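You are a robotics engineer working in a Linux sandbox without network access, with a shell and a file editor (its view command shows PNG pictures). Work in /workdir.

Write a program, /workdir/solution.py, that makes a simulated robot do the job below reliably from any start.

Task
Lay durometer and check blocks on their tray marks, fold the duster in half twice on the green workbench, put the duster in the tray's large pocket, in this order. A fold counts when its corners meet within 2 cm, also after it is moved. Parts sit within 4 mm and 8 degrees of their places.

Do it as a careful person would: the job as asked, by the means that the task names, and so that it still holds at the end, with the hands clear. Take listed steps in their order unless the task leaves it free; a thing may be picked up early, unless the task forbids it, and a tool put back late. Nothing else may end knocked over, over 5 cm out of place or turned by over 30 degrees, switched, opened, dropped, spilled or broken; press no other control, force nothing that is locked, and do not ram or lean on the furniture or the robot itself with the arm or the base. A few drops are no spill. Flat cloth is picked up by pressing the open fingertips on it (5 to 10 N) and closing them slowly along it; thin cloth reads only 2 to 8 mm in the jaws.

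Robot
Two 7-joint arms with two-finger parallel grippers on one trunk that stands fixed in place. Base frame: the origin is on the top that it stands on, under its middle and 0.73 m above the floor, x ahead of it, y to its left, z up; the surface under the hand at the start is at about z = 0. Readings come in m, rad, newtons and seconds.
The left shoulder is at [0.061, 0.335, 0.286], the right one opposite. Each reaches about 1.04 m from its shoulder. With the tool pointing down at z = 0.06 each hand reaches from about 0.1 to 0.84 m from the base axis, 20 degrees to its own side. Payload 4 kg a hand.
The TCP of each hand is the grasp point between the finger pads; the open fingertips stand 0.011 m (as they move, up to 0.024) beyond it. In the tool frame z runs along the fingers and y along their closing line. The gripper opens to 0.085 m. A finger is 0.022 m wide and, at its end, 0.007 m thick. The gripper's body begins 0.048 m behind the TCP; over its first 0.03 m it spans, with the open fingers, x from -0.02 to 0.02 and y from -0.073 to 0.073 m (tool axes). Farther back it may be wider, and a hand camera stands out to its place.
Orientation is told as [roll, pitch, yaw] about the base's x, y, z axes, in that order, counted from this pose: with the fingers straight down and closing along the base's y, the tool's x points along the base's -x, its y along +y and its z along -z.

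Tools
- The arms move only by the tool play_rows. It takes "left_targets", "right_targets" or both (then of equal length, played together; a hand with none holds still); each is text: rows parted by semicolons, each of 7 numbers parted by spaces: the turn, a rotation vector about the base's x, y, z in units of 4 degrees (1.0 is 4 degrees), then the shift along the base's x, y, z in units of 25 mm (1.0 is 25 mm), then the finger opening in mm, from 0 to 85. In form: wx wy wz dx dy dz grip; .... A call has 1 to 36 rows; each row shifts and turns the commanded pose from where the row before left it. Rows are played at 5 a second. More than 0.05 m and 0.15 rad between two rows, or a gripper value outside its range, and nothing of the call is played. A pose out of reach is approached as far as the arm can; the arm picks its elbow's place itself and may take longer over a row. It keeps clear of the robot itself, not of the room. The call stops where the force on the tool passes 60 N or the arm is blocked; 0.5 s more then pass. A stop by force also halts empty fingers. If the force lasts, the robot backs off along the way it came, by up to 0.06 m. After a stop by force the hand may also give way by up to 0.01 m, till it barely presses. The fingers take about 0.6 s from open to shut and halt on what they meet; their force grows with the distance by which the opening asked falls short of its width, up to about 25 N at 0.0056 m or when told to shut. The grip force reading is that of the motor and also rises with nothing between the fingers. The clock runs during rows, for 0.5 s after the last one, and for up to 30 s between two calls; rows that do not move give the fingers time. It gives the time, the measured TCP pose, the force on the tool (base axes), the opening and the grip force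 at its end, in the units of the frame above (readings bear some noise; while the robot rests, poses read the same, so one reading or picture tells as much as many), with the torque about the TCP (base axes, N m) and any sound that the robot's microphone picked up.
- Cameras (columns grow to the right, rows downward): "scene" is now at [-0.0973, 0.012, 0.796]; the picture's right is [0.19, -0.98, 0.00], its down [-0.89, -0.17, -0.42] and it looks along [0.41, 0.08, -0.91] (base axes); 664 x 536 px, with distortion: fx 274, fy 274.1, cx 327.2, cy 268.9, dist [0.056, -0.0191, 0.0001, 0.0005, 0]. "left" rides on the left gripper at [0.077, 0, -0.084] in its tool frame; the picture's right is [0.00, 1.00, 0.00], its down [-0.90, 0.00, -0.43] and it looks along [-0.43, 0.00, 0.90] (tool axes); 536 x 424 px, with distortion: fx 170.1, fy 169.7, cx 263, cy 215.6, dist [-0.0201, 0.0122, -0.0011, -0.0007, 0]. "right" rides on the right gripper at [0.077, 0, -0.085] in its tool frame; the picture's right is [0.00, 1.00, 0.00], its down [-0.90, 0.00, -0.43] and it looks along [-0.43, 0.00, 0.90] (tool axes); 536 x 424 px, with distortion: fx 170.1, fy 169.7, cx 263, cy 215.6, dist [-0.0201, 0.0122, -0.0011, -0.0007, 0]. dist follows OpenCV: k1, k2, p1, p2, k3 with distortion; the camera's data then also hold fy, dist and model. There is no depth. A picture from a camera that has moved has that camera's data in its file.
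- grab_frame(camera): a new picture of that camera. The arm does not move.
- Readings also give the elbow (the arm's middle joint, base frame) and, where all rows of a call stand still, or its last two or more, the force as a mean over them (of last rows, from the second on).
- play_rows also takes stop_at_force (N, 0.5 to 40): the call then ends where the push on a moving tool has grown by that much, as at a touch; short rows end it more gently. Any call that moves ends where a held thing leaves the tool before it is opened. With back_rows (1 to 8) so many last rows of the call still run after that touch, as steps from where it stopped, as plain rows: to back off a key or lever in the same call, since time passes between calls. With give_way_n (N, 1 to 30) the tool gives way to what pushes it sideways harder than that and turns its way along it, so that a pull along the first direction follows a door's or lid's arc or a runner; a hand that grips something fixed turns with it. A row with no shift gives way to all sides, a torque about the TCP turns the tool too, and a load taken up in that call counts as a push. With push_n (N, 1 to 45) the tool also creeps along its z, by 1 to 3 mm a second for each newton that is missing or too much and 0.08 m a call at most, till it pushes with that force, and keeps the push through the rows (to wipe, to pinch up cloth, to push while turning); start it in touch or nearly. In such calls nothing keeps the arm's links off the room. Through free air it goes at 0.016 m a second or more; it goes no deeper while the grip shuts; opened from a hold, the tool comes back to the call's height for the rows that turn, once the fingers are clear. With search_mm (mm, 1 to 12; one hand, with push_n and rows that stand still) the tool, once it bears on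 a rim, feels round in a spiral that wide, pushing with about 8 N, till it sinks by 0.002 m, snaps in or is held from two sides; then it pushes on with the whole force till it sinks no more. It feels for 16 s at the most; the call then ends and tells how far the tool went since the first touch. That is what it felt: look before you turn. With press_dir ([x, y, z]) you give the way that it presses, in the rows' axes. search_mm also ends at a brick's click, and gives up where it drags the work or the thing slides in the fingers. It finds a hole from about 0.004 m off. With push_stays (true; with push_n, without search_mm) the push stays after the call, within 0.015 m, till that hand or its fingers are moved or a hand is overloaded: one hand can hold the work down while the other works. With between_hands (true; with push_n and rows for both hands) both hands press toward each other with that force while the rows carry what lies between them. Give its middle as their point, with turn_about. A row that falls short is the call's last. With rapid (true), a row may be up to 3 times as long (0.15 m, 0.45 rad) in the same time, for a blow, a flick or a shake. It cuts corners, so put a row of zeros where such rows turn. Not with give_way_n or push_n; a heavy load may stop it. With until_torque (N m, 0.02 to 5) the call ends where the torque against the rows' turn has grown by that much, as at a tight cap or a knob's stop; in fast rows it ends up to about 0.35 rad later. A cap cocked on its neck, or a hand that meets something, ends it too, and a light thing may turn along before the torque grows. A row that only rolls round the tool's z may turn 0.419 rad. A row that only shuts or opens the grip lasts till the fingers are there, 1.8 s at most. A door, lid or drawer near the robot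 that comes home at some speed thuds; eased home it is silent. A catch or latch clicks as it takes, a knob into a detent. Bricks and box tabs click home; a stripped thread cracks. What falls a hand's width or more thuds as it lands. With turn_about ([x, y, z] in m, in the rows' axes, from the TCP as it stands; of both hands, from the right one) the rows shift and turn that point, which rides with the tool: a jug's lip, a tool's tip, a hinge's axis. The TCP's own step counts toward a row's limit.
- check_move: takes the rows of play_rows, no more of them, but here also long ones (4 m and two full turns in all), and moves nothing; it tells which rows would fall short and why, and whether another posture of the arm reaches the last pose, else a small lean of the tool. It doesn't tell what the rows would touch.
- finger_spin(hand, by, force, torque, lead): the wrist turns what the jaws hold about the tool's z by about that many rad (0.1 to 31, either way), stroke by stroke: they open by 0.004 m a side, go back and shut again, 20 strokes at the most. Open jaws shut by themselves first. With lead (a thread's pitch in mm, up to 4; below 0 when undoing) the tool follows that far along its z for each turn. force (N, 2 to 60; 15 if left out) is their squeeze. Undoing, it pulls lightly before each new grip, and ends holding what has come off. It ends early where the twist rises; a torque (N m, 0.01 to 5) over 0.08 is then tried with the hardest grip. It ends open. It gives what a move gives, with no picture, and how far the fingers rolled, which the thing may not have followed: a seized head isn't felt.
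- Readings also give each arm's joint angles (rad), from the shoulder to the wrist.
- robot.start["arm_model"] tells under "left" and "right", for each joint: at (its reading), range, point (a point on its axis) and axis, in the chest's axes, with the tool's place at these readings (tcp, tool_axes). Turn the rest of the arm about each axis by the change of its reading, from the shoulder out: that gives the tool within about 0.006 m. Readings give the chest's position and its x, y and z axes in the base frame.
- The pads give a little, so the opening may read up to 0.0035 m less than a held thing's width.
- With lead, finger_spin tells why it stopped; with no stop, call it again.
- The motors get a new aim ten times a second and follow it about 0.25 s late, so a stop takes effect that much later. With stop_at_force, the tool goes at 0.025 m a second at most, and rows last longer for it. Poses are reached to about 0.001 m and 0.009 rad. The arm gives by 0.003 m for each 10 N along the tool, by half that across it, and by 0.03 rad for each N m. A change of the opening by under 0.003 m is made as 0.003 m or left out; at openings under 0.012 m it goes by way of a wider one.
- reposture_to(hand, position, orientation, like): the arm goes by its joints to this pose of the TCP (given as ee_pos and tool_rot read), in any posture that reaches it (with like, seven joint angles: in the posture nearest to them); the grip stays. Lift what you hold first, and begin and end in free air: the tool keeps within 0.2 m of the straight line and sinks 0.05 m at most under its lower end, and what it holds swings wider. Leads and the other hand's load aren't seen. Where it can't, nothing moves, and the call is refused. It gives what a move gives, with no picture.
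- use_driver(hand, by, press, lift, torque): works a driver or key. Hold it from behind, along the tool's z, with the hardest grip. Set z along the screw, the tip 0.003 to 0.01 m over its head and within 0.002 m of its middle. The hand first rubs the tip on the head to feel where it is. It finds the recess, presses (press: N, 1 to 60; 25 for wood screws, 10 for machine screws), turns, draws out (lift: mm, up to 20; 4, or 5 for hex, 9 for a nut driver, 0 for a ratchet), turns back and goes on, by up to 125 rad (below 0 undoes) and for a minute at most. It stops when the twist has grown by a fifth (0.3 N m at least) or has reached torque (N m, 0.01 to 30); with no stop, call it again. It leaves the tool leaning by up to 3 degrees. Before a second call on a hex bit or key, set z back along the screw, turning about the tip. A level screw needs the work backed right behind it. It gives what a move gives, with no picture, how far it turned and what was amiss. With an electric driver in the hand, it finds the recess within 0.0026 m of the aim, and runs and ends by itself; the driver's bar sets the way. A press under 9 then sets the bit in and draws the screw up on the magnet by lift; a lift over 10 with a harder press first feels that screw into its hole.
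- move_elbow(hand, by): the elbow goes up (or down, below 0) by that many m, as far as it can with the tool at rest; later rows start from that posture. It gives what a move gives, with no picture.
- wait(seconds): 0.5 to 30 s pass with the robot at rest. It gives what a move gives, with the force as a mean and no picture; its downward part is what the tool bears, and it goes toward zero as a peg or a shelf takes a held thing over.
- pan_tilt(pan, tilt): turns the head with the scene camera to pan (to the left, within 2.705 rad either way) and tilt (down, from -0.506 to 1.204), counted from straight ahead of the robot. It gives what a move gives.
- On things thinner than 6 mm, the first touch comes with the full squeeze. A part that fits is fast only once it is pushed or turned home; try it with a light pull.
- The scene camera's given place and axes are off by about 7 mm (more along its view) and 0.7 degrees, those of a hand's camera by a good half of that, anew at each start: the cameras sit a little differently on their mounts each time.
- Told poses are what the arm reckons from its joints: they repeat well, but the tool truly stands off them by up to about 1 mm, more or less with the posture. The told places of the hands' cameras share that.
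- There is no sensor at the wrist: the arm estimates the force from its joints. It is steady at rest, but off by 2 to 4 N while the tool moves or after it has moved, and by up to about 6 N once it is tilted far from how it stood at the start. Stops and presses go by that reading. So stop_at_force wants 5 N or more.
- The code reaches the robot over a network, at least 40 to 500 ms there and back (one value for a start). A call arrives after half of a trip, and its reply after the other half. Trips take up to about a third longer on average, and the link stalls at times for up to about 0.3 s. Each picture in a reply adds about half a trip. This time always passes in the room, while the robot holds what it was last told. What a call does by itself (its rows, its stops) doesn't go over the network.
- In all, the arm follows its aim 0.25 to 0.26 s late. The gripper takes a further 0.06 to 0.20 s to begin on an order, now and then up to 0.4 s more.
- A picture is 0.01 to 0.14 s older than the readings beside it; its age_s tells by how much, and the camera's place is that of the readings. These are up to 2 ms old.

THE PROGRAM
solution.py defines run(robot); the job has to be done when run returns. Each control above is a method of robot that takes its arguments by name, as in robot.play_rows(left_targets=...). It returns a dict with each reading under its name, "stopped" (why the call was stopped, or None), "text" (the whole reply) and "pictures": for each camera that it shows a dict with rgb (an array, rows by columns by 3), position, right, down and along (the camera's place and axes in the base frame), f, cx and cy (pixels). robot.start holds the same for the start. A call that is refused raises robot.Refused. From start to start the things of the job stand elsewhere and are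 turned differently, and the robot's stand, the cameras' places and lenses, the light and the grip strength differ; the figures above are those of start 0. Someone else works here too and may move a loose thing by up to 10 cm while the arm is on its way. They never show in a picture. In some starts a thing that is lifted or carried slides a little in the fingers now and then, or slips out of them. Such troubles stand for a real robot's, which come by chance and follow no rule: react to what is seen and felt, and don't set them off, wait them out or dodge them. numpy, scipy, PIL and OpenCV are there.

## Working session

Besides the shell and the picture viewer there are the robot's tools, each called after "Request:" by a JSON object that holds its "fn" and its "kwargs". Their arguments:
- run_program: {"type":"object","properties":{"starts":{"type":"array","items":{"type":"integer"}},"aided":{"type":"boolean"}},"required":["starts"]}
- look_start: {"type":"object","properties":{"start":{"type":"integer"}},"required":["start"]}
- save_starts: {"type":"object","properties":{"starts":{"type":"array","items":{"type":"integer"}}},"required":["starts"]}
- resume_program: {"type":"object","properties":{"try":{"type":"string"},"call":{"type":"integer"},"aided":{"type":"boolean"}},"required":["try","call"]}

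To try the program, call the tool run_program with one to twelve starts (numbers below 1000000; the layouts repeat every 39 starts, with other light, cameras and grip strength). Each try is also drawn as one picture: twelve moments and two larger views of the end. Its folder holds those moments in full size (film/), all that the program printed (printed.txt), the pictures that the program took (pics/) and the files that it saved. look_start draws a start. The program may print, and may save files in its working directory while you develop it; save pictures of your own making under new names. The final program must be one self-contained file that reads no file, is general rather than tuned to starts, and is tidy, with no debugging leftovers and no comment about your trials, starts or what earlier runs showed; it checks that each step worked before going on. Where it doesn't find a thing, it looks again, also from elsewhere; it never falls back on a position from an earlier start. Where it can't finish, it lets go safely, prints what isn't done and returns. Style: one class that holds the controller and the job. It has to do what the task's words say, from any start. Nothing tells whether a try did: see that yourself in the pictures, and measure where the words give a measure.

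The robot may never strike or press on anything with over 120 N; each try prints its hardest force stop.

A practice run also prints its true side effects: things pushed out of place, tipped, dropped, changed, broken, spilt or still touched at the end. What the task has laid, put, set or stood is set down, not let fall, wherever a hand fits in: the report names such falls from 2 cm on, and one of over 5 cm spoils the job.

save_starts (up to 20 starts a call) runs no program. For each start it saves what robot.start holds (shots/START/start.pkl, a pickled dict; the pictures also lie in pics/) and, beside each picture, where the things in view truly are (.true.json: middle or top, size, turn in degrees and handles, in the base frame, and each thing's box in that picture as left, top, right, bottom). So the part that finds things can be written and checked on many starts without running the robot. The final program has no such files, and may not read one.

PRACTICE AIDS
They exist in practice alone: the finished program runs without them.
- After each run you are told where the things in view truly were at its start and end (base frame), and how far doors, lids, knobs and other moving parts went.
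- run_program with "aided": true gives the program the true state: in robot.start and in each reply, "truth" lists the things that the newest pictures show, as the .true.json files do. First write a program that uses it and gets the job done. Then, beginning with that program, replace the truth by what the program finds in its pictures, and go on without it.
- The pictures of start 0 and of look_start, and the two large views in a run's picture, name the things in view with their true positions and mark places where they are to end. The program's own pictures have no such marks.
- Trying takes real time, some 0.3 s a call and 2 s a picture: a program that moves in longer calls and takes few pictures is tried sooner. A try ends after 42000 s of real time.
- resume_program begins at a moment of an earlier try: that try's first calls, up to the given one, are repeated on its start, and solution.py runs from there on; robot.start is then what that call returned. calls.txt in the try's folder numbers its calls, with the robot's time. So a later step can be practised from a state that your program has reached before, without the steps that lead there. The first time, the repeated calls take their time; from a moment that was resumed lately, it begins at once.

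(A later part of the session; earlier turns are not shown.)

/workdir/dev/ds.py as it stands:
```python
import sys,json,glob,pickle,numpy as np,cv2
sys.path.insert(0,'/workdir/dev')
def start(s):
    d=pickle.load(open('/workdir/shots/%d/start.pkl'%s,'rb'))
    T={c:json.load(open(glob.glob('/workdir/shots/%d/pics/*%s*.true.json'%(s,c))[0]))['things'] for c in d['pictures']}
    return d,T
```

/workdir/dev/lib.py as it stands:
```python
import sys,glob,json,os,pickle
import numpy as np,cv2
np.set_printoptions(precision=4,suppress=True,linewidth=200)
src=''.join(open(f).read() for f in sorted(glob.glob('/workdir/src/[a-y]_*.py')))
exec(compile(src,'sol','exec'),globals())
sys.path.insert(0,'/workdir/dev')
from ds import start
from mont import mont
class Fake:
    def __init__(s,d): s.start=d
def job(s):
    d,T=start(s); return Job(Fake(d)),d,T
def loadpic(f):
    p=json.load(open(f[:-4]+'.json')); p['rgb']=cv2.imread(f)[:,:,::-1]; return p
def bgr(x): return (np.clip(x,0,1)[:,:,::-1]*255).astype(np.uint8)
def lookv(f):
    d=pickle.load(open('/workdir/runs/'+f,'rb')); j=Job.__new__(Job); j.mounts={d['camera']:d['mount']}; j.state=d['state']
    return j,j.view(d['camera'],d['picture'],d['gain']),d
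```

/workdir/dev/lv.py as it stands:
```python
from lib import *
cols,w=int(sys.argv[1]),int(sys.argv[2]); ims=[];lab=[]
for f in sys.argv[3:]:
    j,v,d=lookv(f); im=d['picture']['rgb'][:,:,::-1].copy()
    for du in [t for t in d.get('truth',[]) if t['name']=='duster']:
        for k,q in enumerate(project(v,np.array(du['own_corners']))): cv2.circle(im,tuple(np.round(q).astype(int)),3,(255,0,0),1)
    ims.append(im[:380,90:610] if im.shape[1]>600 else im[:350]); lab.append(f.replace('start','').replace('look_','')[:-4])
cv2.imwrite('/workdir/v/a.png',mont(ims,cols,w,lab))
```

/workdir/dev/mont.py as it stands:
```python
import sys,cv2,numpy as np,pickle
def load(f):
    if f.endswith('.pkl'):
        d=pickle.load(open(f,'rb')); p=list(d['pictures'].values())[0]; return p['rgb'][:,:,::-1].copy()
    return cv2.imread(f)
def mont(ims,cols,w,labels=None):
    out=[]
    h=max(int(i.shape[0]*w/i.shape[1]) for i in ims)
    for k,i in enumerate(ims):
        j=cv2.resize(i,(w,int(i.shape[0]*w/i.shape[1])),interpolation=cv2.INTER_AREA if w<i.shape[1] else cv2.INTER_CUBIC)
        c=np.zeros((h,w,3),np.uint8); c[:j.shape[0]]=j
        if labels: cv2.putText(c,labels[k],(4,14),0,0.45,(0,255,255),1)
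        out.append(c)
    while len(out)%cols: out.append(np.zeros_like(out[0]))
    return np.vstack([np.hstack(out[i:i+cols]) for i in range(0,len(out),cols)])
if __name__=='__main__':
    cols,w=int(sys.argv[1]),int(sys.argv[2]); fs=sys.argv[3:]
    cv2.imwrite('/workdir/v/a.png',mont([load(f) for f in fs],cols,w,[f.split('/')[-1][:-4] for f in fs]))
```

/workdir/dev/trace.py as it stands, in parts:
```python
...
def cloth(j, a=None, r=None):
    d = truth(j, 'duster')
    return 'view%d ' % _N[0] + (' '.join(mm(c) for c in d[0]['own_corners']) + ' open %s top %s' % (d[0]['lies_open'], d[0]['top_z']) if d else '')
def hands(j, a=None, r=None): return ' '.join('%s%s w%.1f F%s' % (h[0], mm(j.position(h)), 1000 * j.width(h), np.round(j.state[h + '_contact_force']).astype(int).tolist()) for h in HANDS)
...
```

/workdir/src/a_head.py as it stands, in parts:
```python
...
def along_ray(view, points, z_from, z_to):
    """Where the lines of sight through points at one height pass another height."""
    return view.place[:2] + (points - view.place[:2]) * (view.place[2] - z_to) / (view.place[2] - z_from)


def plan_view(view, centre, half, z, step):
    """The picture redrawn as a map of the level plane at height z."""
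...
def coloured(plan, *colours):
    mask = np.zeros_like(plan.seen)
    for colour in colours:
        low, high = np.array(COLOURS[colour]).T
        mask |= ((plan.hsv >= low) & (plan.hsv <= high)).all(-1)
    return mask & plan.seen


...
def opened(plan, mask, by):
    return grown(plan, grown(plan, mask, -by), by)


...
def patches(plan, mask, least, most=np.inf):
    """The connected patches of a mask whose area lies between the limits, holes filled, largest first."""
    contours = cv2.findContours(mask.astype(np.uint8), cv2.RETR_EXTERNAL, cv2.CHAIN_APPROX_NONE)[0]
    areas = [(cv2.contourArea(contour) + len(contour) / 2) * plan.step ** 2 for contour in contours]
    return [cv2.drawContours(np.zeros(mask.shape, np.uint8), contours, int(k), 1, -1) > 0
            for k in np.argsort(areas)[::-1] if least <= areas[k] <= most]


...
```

```bash
cd /workdir/dev; python3 lv.py 5 380 043_start0/look_007.pkl 043_start1/look_007.pkl 043_start1/look_016.pkl 043_start1/look_018.pkl 043_start2/look_007.pkl 043_start2/look_009.pkl 043_start3/look_007.pkl 043_start4/look_007.pkl 043_start4/look_012.pkl 043_start5/look_007.pkl 043_start5/look_017.pkl 043_start5/look_020.pkl 043_start5/look_022.pkl 043_start8/look_007.pkl 043_start9/look_007.pkl 043_start14/look_007.pkl 043_start14/look_009.pkl 043_start14/look_016.pkl 043_start20/look_007.pkl 043_start13/look_022.pkl
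```

```text
(no output)
```

View /workdir/v/a.png

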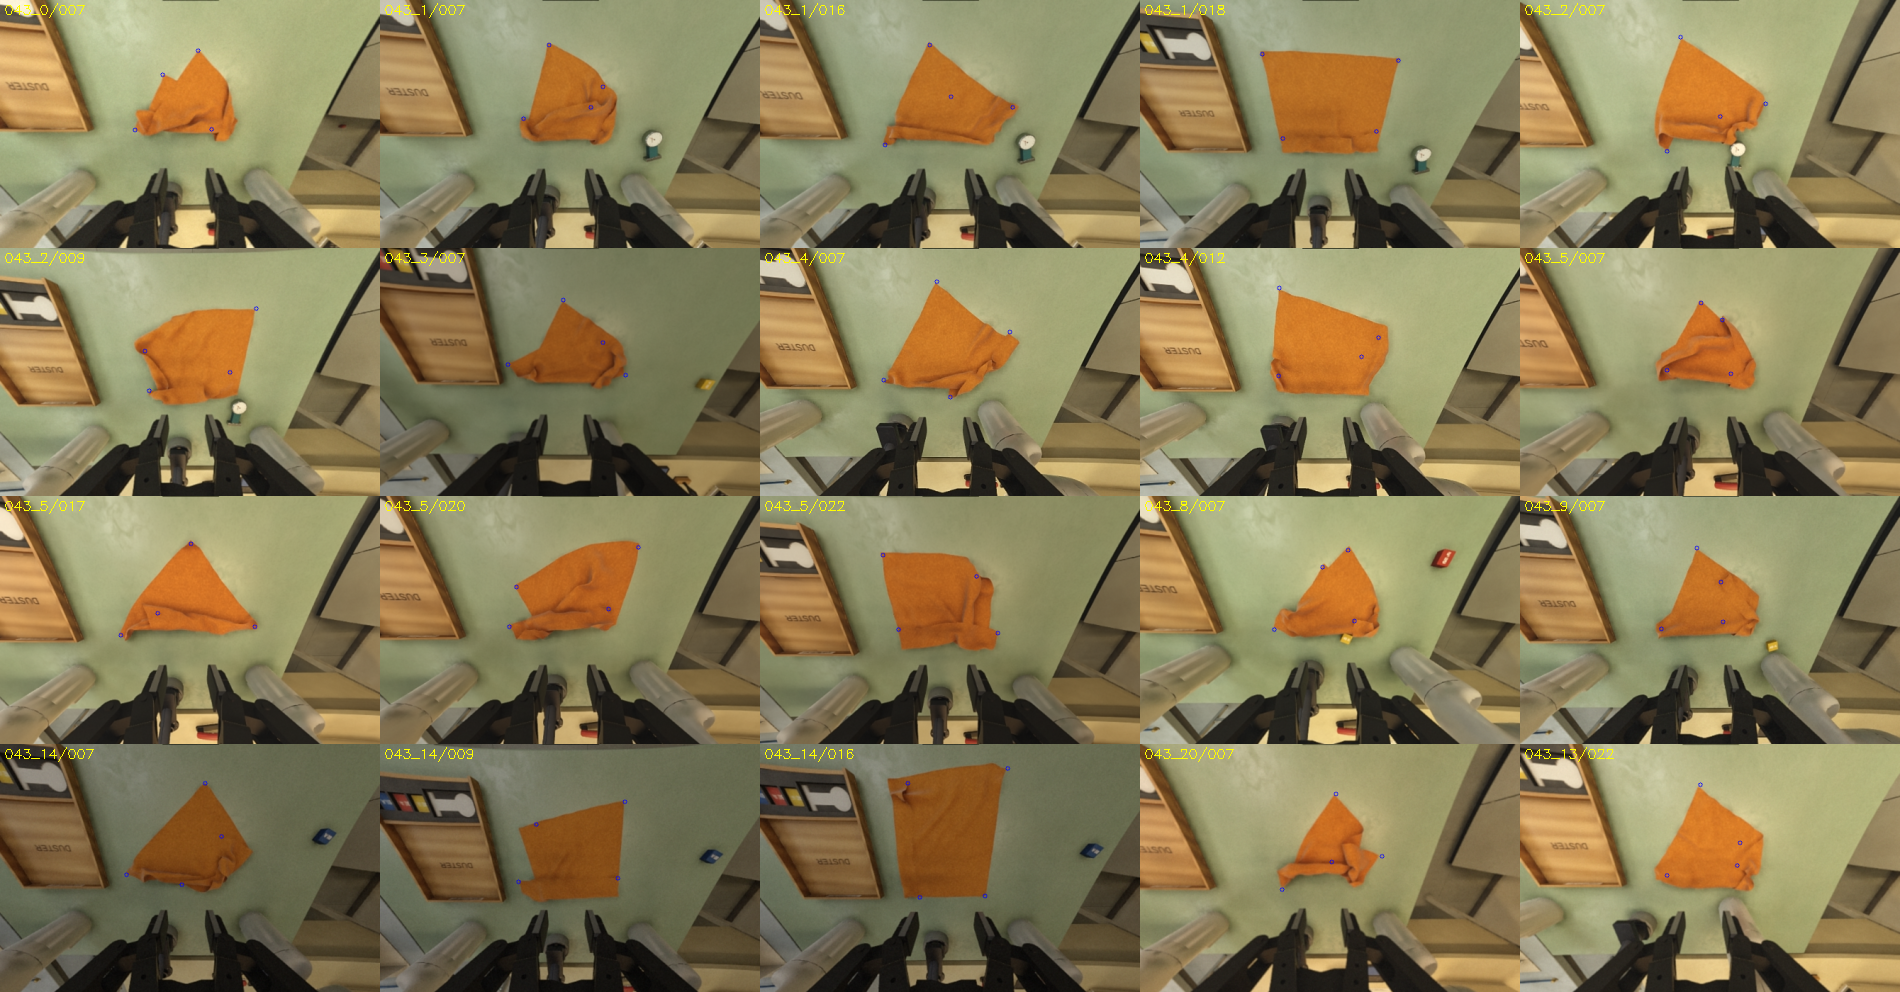

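```bash
cd /workdir; for d in runs/042_start*; do s=${d##*start}; echo "== $s"; sed -n '/PARTS DONE/,$p' $d/log.txt | grep -E "^[0-9]+ (sheet|lay_flat|comb|fold_once|trail|take_apex|put_down)|SETBACK" | sed -E 's/sheet .*-> S\(.*area ([0-9.]+)\)/sheet \1/; s/ gaps.*//; s/ top.*//; s/(trail|take_apex|comb|fold_once|put_down) .*/\1/; s/ -> \[.*//' | awk '{printf "%s%s", ($2=="sheet" ? "\n  " : " | "), $0}' | cut -c1-200; echo; done
```

```text
== 10

  199 sheet 0.26 view36 (407 22 1) (296 108 1) (245 137 7) (340 -46 1) open 0.27 | 218 trail | 258 take_apex | 282 lay_flat [{r:False l:False}]
  288 sheet 0.88 view42 (131 86 12) (184 -163 22) (483 -182 1) (424 147 5) open 0.87 | 325 lay_flat [{l:True r:True}]
  329 sheet 0.55 view45 (186 -191 12) (276 -177 28) (461 9 1) (143 110 1) open 0.54 | 348 trail | 389 take_apex | 417 lay_flat [{r:False l:True}]
  422 sheet 0.76 view51 (174 81 5) (409 139 1) (468 -188 1) (197 -130 2) open 0.76 | 447 lay_flat [{l:False r:False}]
  452 sheet 0.96 view55 (482 123 1) (190 93 8) (156 -195 6) (463 -184 1) open 0.93

== 11

== 12

  258 sheet 0.25 view38 (385 63 1) (286 169 1) (327 143 39) (276 1 1) open 0.26 | 279 trail | 291 drape [] SETBACK it is not in the fingers | 306 put_down
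  315 sheet 0.25 view44 (357 -99 1) (424 -53 1) (348 26 1) (302 -117 1) open 0.25 | 335 trail | 384 take_apex | 417 lay_flat [{r:False l:True}]
  429 sheet 0.26 view51 (281 -117 1) (262 163 1) (191 98 1) (241 -173 13) open 0.28 | 450 trail | 491 take_apex | 506 put_down
  520 sheet 0.20 view59 (340 -111 2) (317 -13 19) (371 27 2) (401 -120 34) open 0.21

== 13

  219 sheet 0.23 view38 (355 -272 21) (279 -180 1) (308 -208 48) (229 -349 1) open 0.24 | 238 trail | 261 spread [{r:Pi(256 -139 y4.43 w50)}] SETBACK the fingers did not get onto it | 261 drape [] SET
  275 sheet 0.20 view43 (313 -122 20) (277 -273 1) (307 -275 50) (292 -63 26) open 0.2 | 292 trail | 333 take_apex | 357 lay_flat [{r:False l:False}]
  367 sheet 0.95 view49 (164 -329 17) (470 -348 1) (469 -18 4) (197 -62 21) open 0.93 | 376 comb | 389 comb
  395 sheet 0.98 view50 (121 -335 16) (439 -353 1) (443 -23 3) (119 -18 1) open 0.96 | 421 fold_once
  425 sheet 0.50 view55 (444 -344 1) (436 -333 5) (453 -39 3) (473 -15 5) open 0.51

== 14

  253 sheet 0.28 view41 (463 -39 8) (362 70 2) (310 82 6) (411 -123 1) open 0.29 | 274 trail | 320 take_apex | 349 lay_flat [{r:False l:True}]
  355 sheet 0.70 view47 (227 121 1) (259 -165 2) (533 -150 1) (418 163 1) open 0.7 | 371 lay_flat [{l:True r:True}] SETBACK it is not in the fingers | 385 put_down
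  395 sheet 0.16 view53 (371 -57 1) (309 -44 21) (297 -43 5) (368 49 9) open 0.17 | 416 trail | 428 drape [] SETBACK the fingers did not get onto it | 442 put_down
  451 sheet 0.23 view59 (431 -43 2) (322 -10 1) (367 -132 1) (402 -2 3) open 0.24 | 471 trail | 482 drape [] SETBACK it is not in the fingers | 497 put_down
  507 sheet 0.25 view65 (353 37 1) (442 -175 1) (285 -125 2) (310 -100 6) open 0.26

== 2

  178 sheet 0.27 view35 (427 15 16) (369 114 1) (335 111 22) (277 -44 1) open 0.27 | 203 trail | 252 take_apex | 281 lay_flat [{r:False l:True}]
  287 sheet 0.92 view41 (222 134 23) (230 -140 20) (532 -150 7) (493 171 1) open 0.91 | 299 comb | 310 comb | 322 comb
  324 sheet 0.99 view42 (155 150 1) (200 -157 23) (509 -158 6) (486 172 1) open 0.99 | 343 tauten [0.3000] SETBACK it is not in the fingers | 343 lay_flat [{l:False r:False}] SETBACK it is not in the 
  366 sheet 0.33 view48 (406 17 21) (425 97 1) (469 -118 1) (318 -22 26) open 0.34 | 386 trail | 429 take_apex

== 21

  287 sheet 0.26 view41 (373 -144 21) (320 0 1) (318 -58 7) (229 -184 2) open 0.26 | 308 trail | 356 take_apex | 364 tauten [0.3000] SETBACK it is not in the fingers | 364 lay_flat [{r:False}] SETBACK
  388 sheet 0.19 view49 (451 -32 1) (270 -40 7) (336 -83 4) (394 13 1) open 0.2 | 407 trail | 454 take_apex | 463 put_down
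  466 sheet 0.32 view57 (312 -5 12) (348 -100 1) (359 142 3) (316 108 2) open 0.34 | 484 trail | 494 drape [] SETBACK it is not in the fingers | 514 put_down
  529 sheet 0.20 view63 (309 -40 48) (356 -121 1) (300 -16 2) (382 40 30) open 0.22

== 3

  244 sheet 0.24 view37 (438 -240 14) (325 -144 1) (362 -191 50) (364 -315 1) open 0.24 | 264 trail | 274 drape [] SETBACK it is not in the fingers | 289 put_down
  298 sheet 0.20 view43 (277 -281 3) (287 -210 1) (384 -174 16) (302 -330 8) open 0.21 | 316 trail | 361 take_apex | 388 lay_flat [{r:False l:False}]
  394 sheet 0.87 view49 (506 -5 1) (248 -75 25) (206 -323 5) (534 -336 4) open 0.86 | 428 lay_flat [{l:True r:True}]
  432 sheet 0.98 view52 (547 -329 1) (534 -1 1) (215 -18 1) (227 -336 1) open 0.97 | 443 comb | 456 comb
  464 sheet 0.99 view53 (519 -342 1) (505 -11 1) (178 -24 3) (190 -343 1) open 0.98 | 493 lay_flat [{l:False r:False}]
  499 sheet 0.83 view57 (284 -336 3) (268 -38 2) (508 -11 1) (511 -331 22) open 0.83

== 36

== 5

  184 sheet 0.32 view40 (393 83 4) (363 170 20) (298 221 3) (284 12 2) open 0.32 | 203 trail | 243 take_apex | 248 tauten [0.3000] SETBACK it is not in the fingers | 248 lay_flat [{r:False}] SETBACK i
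  274 sheet 0.21 view48 (369 23 1) (327 -14 15) (398 -103 1) (362 55 1) open 0.22 | 292 trail | 333 take_apex | 355 lay_flat [{r:False l:False}]
  362 sheet 0.77 view56 (242 0 26) (501 172 1) (516 -156 3) (228 -105 22) open 0.76 | 385 lay_flat [{l:False r:False}]
  390 sheet 0.89 view60 (525 131 1) (242 100 2) (262 -163 17) (522 -192 1) open 0.87 | 415 lay_flat [{l:False r:False}]
  420 sheet 0.99 view64 (200 128 1) (521 135 1) (530 -188 2) (237 -158 17) open 0.97 | 432 comb | 442 comb

== 6

  204 sheet 0.30 view38 (403 -204 6) (301 -119 1) (253 -69 8) (282 -255 3) open 0.31 | 222 trail | 240 tauten [0.4500] SETBACK it is not in the fingers | 240 drape [] SETBACK it is not in the fingers 
  260 sheet 0.16 view44 (424 -100 1) (353 -170 1) (285 -84 3) (294 -199 1) open 0.17 | 278 trail | 318 take_apex | 346 lay_flat [{r:False l:True}]
  354 sheet 0.51 view50 (221 35 1) (256 -247 5) (522 -195 1) (383 -43 1) open 0.51 | 392 lay_flat [{l:True r:True}]
  399 sheet 0.44 view54 (345 30 10) (248 15 6) (209 -241 34) (476 -83 1) open 0.44 | 417 trail | 460 take_apex

== 8

  220 sheet 0.28 view38 (373 22 11) (369 170 22) (337 142 10) (275 -35 1) open 0.27 | 240 trail | 287 take_apex | 315 lay_flat [{r:False l:True}]
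  321 sheet 0.61 view44 (248 19 2) (145 129 1) (160 -154 27) (464 -84 2) open 0.6 | 355 lay_flat [{l:True r:True}]
  359 sheet 0.87 view47 (482 -140 7) (427 186 3) (198 130 1) (158 -179 1) open 0.86 | 386 lay_flat [{l:False r:False}]
  393 sheet 0.88 view51 (189 -163 2) (200 100 3) (478 107 1) (430 -210 20) open 0.86 | 412 trail | 458 take_apex | 483 lay_flat [{r:False l:False}]
```

```bash
cd /workdir/dev; python3 lv.py 4 470 043_start1/look_019.pkl 043_start1/look_020.pkl 043_start1/look_021.pkl 043_start1/look_022.pkl 043_start1/look_023.pkl 043_start1/look_024.pkl 043_start1/look_025.pkl 043_start1/look_026.pkl 043_start1/look_027.pkl 043_start1/look_028.pkl 043_start4/look_015.pkl 043_start4/look_019.pkl; sed -n '/^239/,/^261/p' ../runs/043_start1/log.txt | cut -c1-300; sed -n '/def take_corners/,/def spread/p' src_042/f_cloth.py
```

```text
239 gather [{l:Pi(445 116 y1.53 w59) r:Pi(432 -186 y4.67 w59)} {l:-0.0011 r:-0.0012}] -> None l(446 115 26) w4.7 F[0, -3, 3] r(432 -186 26) w2.5 F[3, 0, 2]
248 corner [view21 C(460 135 in-135 a90 b0)] -> C(446 131 in-132 a93 b3) view21 (452 -199 1) (448 132 1) (300 128 99) (295 -189 77) open 0.53 top 0.129
248 corner [view22 C(460 -195 in135 a90 b0)] -> C(452 -196 in136 a88 b3) view22 (452 -199 1) (448 132 1) (300 128 99) (296 -189 78) open 0.53 top 0.13
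248 lower_side [Sd((460 135) (460 -195) in-180 W L330)] -> Sd((446 131) (452 -196) in-179 W L328) 
250 corner [view23 C(446 131 in-134 a90 b0)] -> C(410 162 in-94 a116 b26) view23 (457 -200 1) (445 132 1) (408 124 54) (406 -192 33) open 0.46 top 0.085
250 corner [view24 C(452 -196 in136 a90 b0)] -> C(426 -202 in94 a5 b491) view24 (457 -200 1) (445 132 1) (408 124 54) (406 -192 33) open 0.46 top 0.085
250 lower_side [Sd((446 131) (452 -196) in-179 W L328)] -> None 
252 peek before spread view25 (462 -198 1) (445 132 1) (441 125 19) (434 -192 2) open 0.42 top 0.049  gaps 21(-4 -7 18) 30(-28 6 1) max 28 l(424 117 54) w1.9 F[-2, -1, -2] r(428 -183 55) w2.5 F[0, -1, -1]
259 spread [{l:Pi(441 117 y1.59 w59) r:Pi(446 -183 y4.73 w59)}] -> None l(441 116 79) w59.2 F[-2, -1, -3] r(446 -183 76) w59.2 F[2, 1, -1]
259 fold_once [Sd((517 132) (502 -207) in177 W L340)] -> Sd((446 131) (452 -196) in-179 W L328) 
261 corner [view26 C(446 131 in-134 a90 b0)] -> C(471 121 in-141 a118 b19) view26 (464 -200 1) (430 135 1) (473 121 2) (456 -198 2) open 0.45 top 0.023
    def take_corners(self, corners):
        pinches = {hand: Pinch(corner.tip + INSET * corner.inward, -corner.inward, self.corner_yaw(hand, corner), CORNER_OPENING)
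                   for hand, corner in corners.items()}
        self.take(pinches)
        self.finger_side.update({hand: wrap(pinch.yaw - heading(-pinch.outward)) for hand, pinch in pinches.items()})

    def spread(self, pinches, above=0.012, start=0.0):
```

View /workdir/v/a.png

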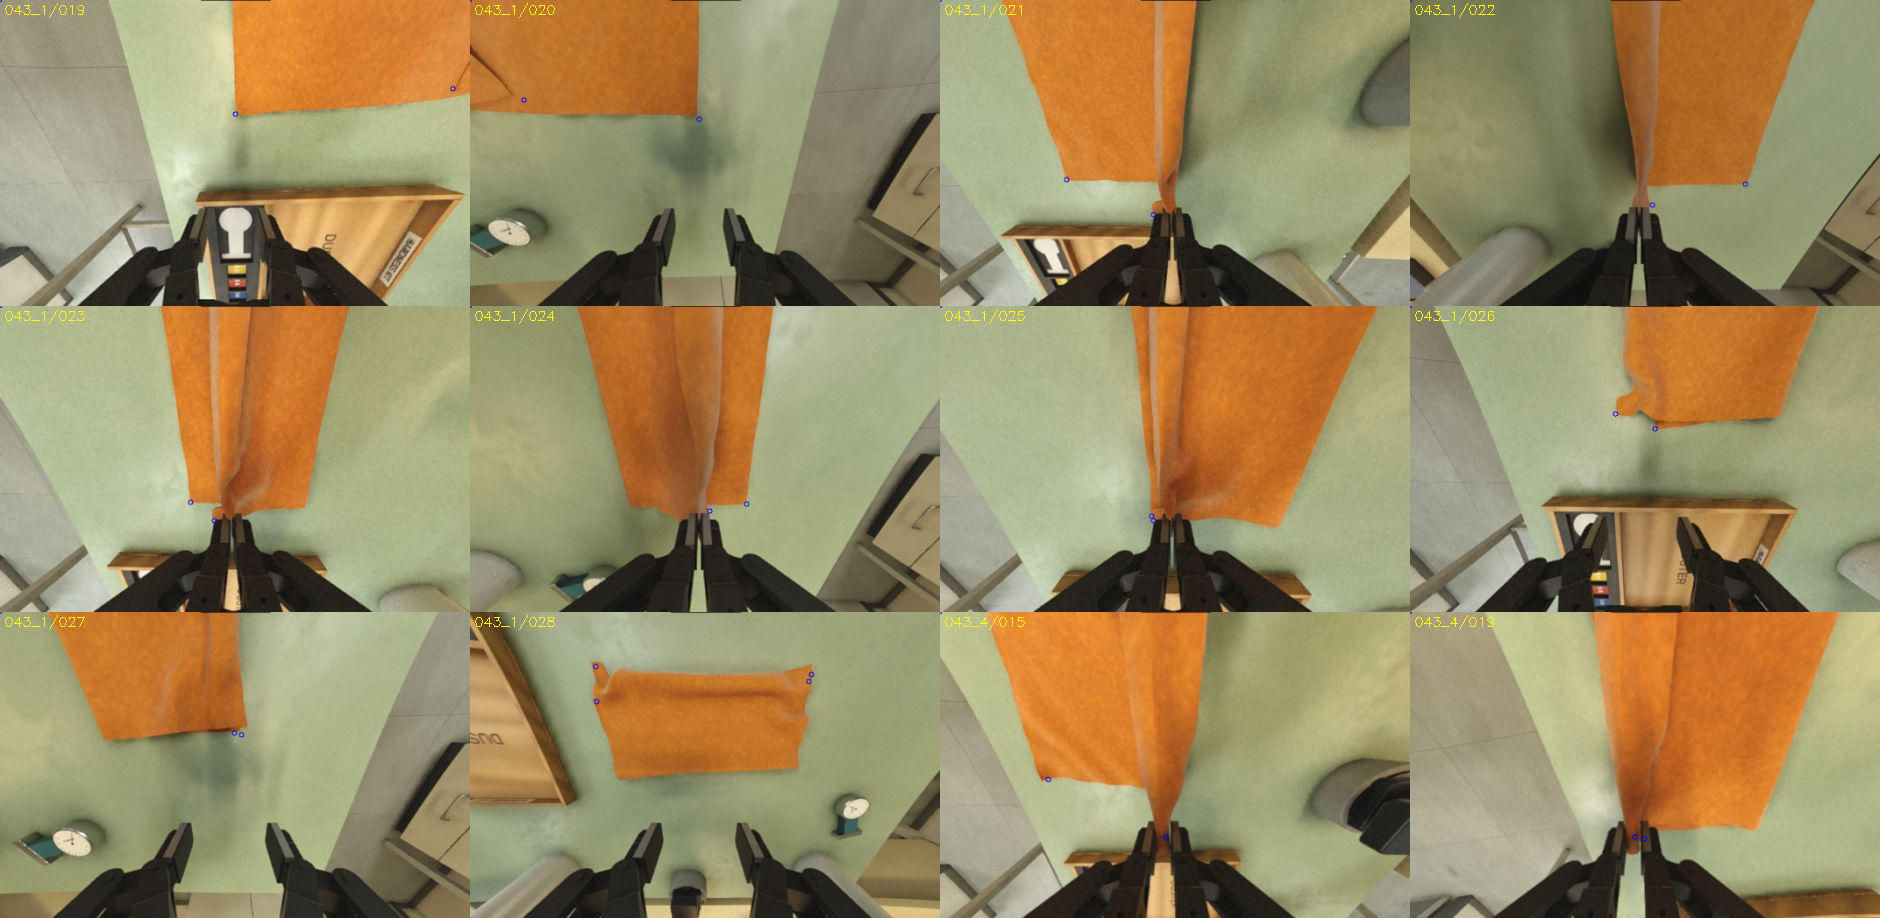

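```bash
cd /workdir
cp -r src dev/src_043; diff dev/src_042/a_head.py src/a_head.py | grep '^<' | head -50; grep -h calibrate runs/042_start*/log.txt | head -3; for d in runs/042_start*; do sed -n '/PARTS DONE/,$p' $d/log.txt | grep -E "^[0-9]+ sheet" | grep -E "area (0\.(8[5-9]|9)|1\.)" | sed -E "s/.*-> S\(/${d##*start} /; s/ top.*//"; done
```

```text
< FINGER = 0.007
< # The duster. A corner is pinched along its bisector, with the outer finger covering FOOT of the tip.
< FOOT, CORNER_OPENING = 0.006, 44.0
< INSET = FOOT + CORNER_OPENING / 1000
< Sheet = namedtuple("Sheet", "edge middle half angle corners")
<     return np.array(middle), np.roll(sides, quarters) / 2, math.radians(degrees - 90 * quarters)
< def sheet_of(edge):
<     """The rectangle that fits an outline best. Its corners run from far left by near left to far right."""
<     middle, half, angle = box_around(edge)
<     fit = least_squares(lambda x: outside(edge, rectangle(x[:2], x[2:4], x[4])), [*middle, *half, angle],
<                         x_scale=[1, 1, 1, 1, 6], loss="cauchy", f_scale=0.002).x
<     middle, half, angle = fit[:2], fit[2:4], fit[4]
<     return Sheet(edge, middle, half, angle, [Corner(tip, towards(angle + (2 * k - 3) * PI / 4), PI / 2, distance(edge, tip).min())
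<                                              for k, tip in enumerate(rectangle(middle, half, angle))])
16 calibrate [left [0.439, 0.468] 0.0110] -> None [-0.0021  0.0028  0.0048  0.0019  0.0025  0.0017]
80 calibrate [right [0.362, -0.083] 0.0200] -> None [ 0.0015 -0.0025  0.0029 -0.0019 -0.002  -0.0008]
16 calibrate [left [0.502, 0.462] 0.0110] -> None [ 0.0023 -0.0021  0.0041  0.0051  0.0018 -0.0022]
10 (307 -46) (328 286) a3 b(24 11 28 1) area 0.88) view42 (131 86 12) (184 -163 22) (483 -182 1) (424 147 5) open 0.87
10 (312 -31) (326 327) a-1 b(5 32 7 20) area 0.96) view55 (482 123 1) (190 93 8) (156 -195 6) (463 -184 1) open 0.93
13 (310 -179) (325 323) a0 b(4 33 16 5) area 0.95) view49 (164 -329 17) (470 -348 1) (469 -18 4) (197 -62 21) open 0.93
13 (279 -181) (325 327) a-1 b(6 3 5 3) area 0.98) view50 (121 -335 16) (439 -353 1) (443 -23 3) (119 -18 1) open 0.96
2 (353 -2) (323 321) a5 b(11 20 28 1) area 0.92) view41 (222 134 23) (230 -140 20) (532 -150 7) (493 171 1) open 0.91
2 (331 -3) (328 329) a4 b(3 4 19 1) area 0.99) view42 (155 150 1) (200 -157 23) (509 -158 6) (486 172 1) open 0.99
3 (376 -182) (320 305) a-1 b(26 13 10 2) area 0.87) view49 (506 -5 1) (248 -75 25) (206 -323 5) (534 -336 4) open 0.86
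3 (379 -171) (329 327) a2 b(4 15 15 4) area 0.98) view52 (547 -329 1) (534 -1 1) (215 -18 1) (227 -336 1) open 0.97
3 (351 -182) (328 330) a2 b(5 4 15 3) area 0.99) view53 (519 -342 1) (505 -11 1) (178 -24 3) (190 -343 1) open 0.98
5 (377 -27) (296 330) a1 b(6 6 7 6) area 0.89) view60 (525 131 1) (242 100 2) (262 -163 17) (522 -192 1) open 0.87
5 (364 -28) (331 331) a2 b(9 9 30 7) area 0.99) view64 (200 128 1) (521 135 1) (530 -188 2) (237 -158 17) open 0.97
8 (322 0) (280 326) a8 b(4 23 0 1) area 0.87) view47 (482 -140 7) (427 186 3) (198 130 1) (158 -179 1) open 0.86
8 (317 -40) (293 328) a-6 b(3 7 19 8) area 0.88) view51 (189 -163 2) (200 100 3) (478 107 1) (430 -210 20) open 0.86
```

```bash
cd /workdir/dev; cat > lz.py <<'EOF'
# zoomed top views of the cloth: lz.py cols px RUN_start/NNN ...
from lib import *
cols,w=int(sys.argv[1]),int(sys.argv[2]); ims=[];lab=[]
for f in sys.argv[3:]:
    r,s,n=f.split('/')[:3]; j,v,d=lookv('%s_start%s/look_%03d.pkl'%(r,s,int(n)))
    du=[t for t in d.get('truth',[]) if t['name']=='duster']
    C=np.array(du[0]['own_corners']) if du else None
    P=plan_view(v,v.place[:2],.4,0.001,.004); m=opened(P,coloured(P,'orange'),.004); ps=patches(P,m,.002)
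    pts=P.grid[ps[0]] if ps else v.place[None,:2]
    c=(pts.min(0)+pts.max(0))/2; half=max(.11,np.ptp(pts,axis=0).max()/2+.025)
    if len(f.split('/'))>3: c=C[int(f.split('/')[3]),:2]; half=.07
    step=2*half/w; P=plan_view(v,c,half,0.001,step); im=bgr(P.rgb**1.3*1.35)[::-1,::-1].copy()
    if du:
        for k,q in enumerate(C):
            q=along_ray(v,q[:2],q[2],0.001); u=((c+half-q)/step).round().astype(int); cv2.circle(im,(u[1],u[0]),3,(255,0,0),1); cv2.putText(im,'%d:%d'%(k,C[k,2]*1000),(u[1]+5,u[0]-4),0,.4,(255,0,0),1)
    ims.append(im[:w,:w]); lab.append(f)
cv2.imwrite('/workdir/v/a.png',mont(ims,cols,w,lab))
EOF
python3 lz.py 5 380 042/2/41 042/2/42 042/5/60 042/5/64 042/3/52 042/3/53 042/13/49 042/13/50 042/10/55 042/8/51; grep -h " comb \| spread " ../runs/042_start2/log.txt ../runs/042_start3/log.txt | cut -c1-200
```

```text
238 spread [{r:Pi(330 -178 y4.48 w50)}] -> None l(241 62 43) w1.6 F[0, 0, -1] r(330 -178 79) w50.6 F[2, -2, -3]
281 spread [{l:Pi(235 78 y0.79 w44)}] -> None l(218 95 78) w43.5 F[1, 0, -2] r(236 -138 104) w22.1 F[2, 0, 0]
299 spread [{l:Pi(436 95 y2.44 w85)} 0.0500 14.0000] -> None l(463 128 69) w85.1 F[1, 1, -1] r(330 -599 220) w22.1 F[2, 0, 0]
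299 comb [C(500 171 in-130 a90 b11)] -> None 
310 spread [{l:Pi(255 79 y0.87 w85)} 0.0500 14.0000] -> None l(223 108 70) w85.1 F[1, 0, -1] r(330 -599 220) w22.1 F[2, 0, 0]
310 comb [C(179 144 in-40 a90 b20)] -> None 
322 spread [{r:Pi(271 -99 y2.44 w85)} 0.0500 14.0000] -> None l(420 440 220) w85.1 F[1, 0, 0] r(242 -133 68) w85.1 F[1, 0, 0]
322 comb [C(206 -176 in50 a90 b28)] -> None 
418 spread [{r:Pi(299 -41 y4.48 w50)}] -> None l(240 68 46) w1.6 F[6, 19, 0] r(302 -37 74) w50.6 F[-2, -22, -3]
348 spread [{r:Pi(330 -322 y4.38 w50)}] -> None l(241 -42 43) w2.0 F[1, -2, -1] r(330 -322 79) w50.0 F[1, 0, -1]
428 spread [{l:Pi(250 -54 y0.79 w44) r:Pi(250 -313 y2.35 w44)}] -> None l(234 -36 76) w44.0 F[-1, -1, -2] r(238 -332 81) w44.5 F[-1, 1, -1]
443 spread [{r:Pi(282 -82 y3.97 w85)} 0.0500 14.0000] -> None l(420 440 221) w44.0 F[-2, -2, -2] r(250 -53 69) w84.8 F[0, 1, -1]
443 comb [C(208 -15 in-43 a90 b15)] -> None 
456 spread [{l:Pi(289 -268 y2.40 w85)} 0.0500 14.0000] -> None l(261 -298 68) w85.3 F[0, -2, -1] r(330 -601 220) w84.8 F[0, 1, -1]
456 comb [C(222 -341 in47 a90 b15)] -> None 
```

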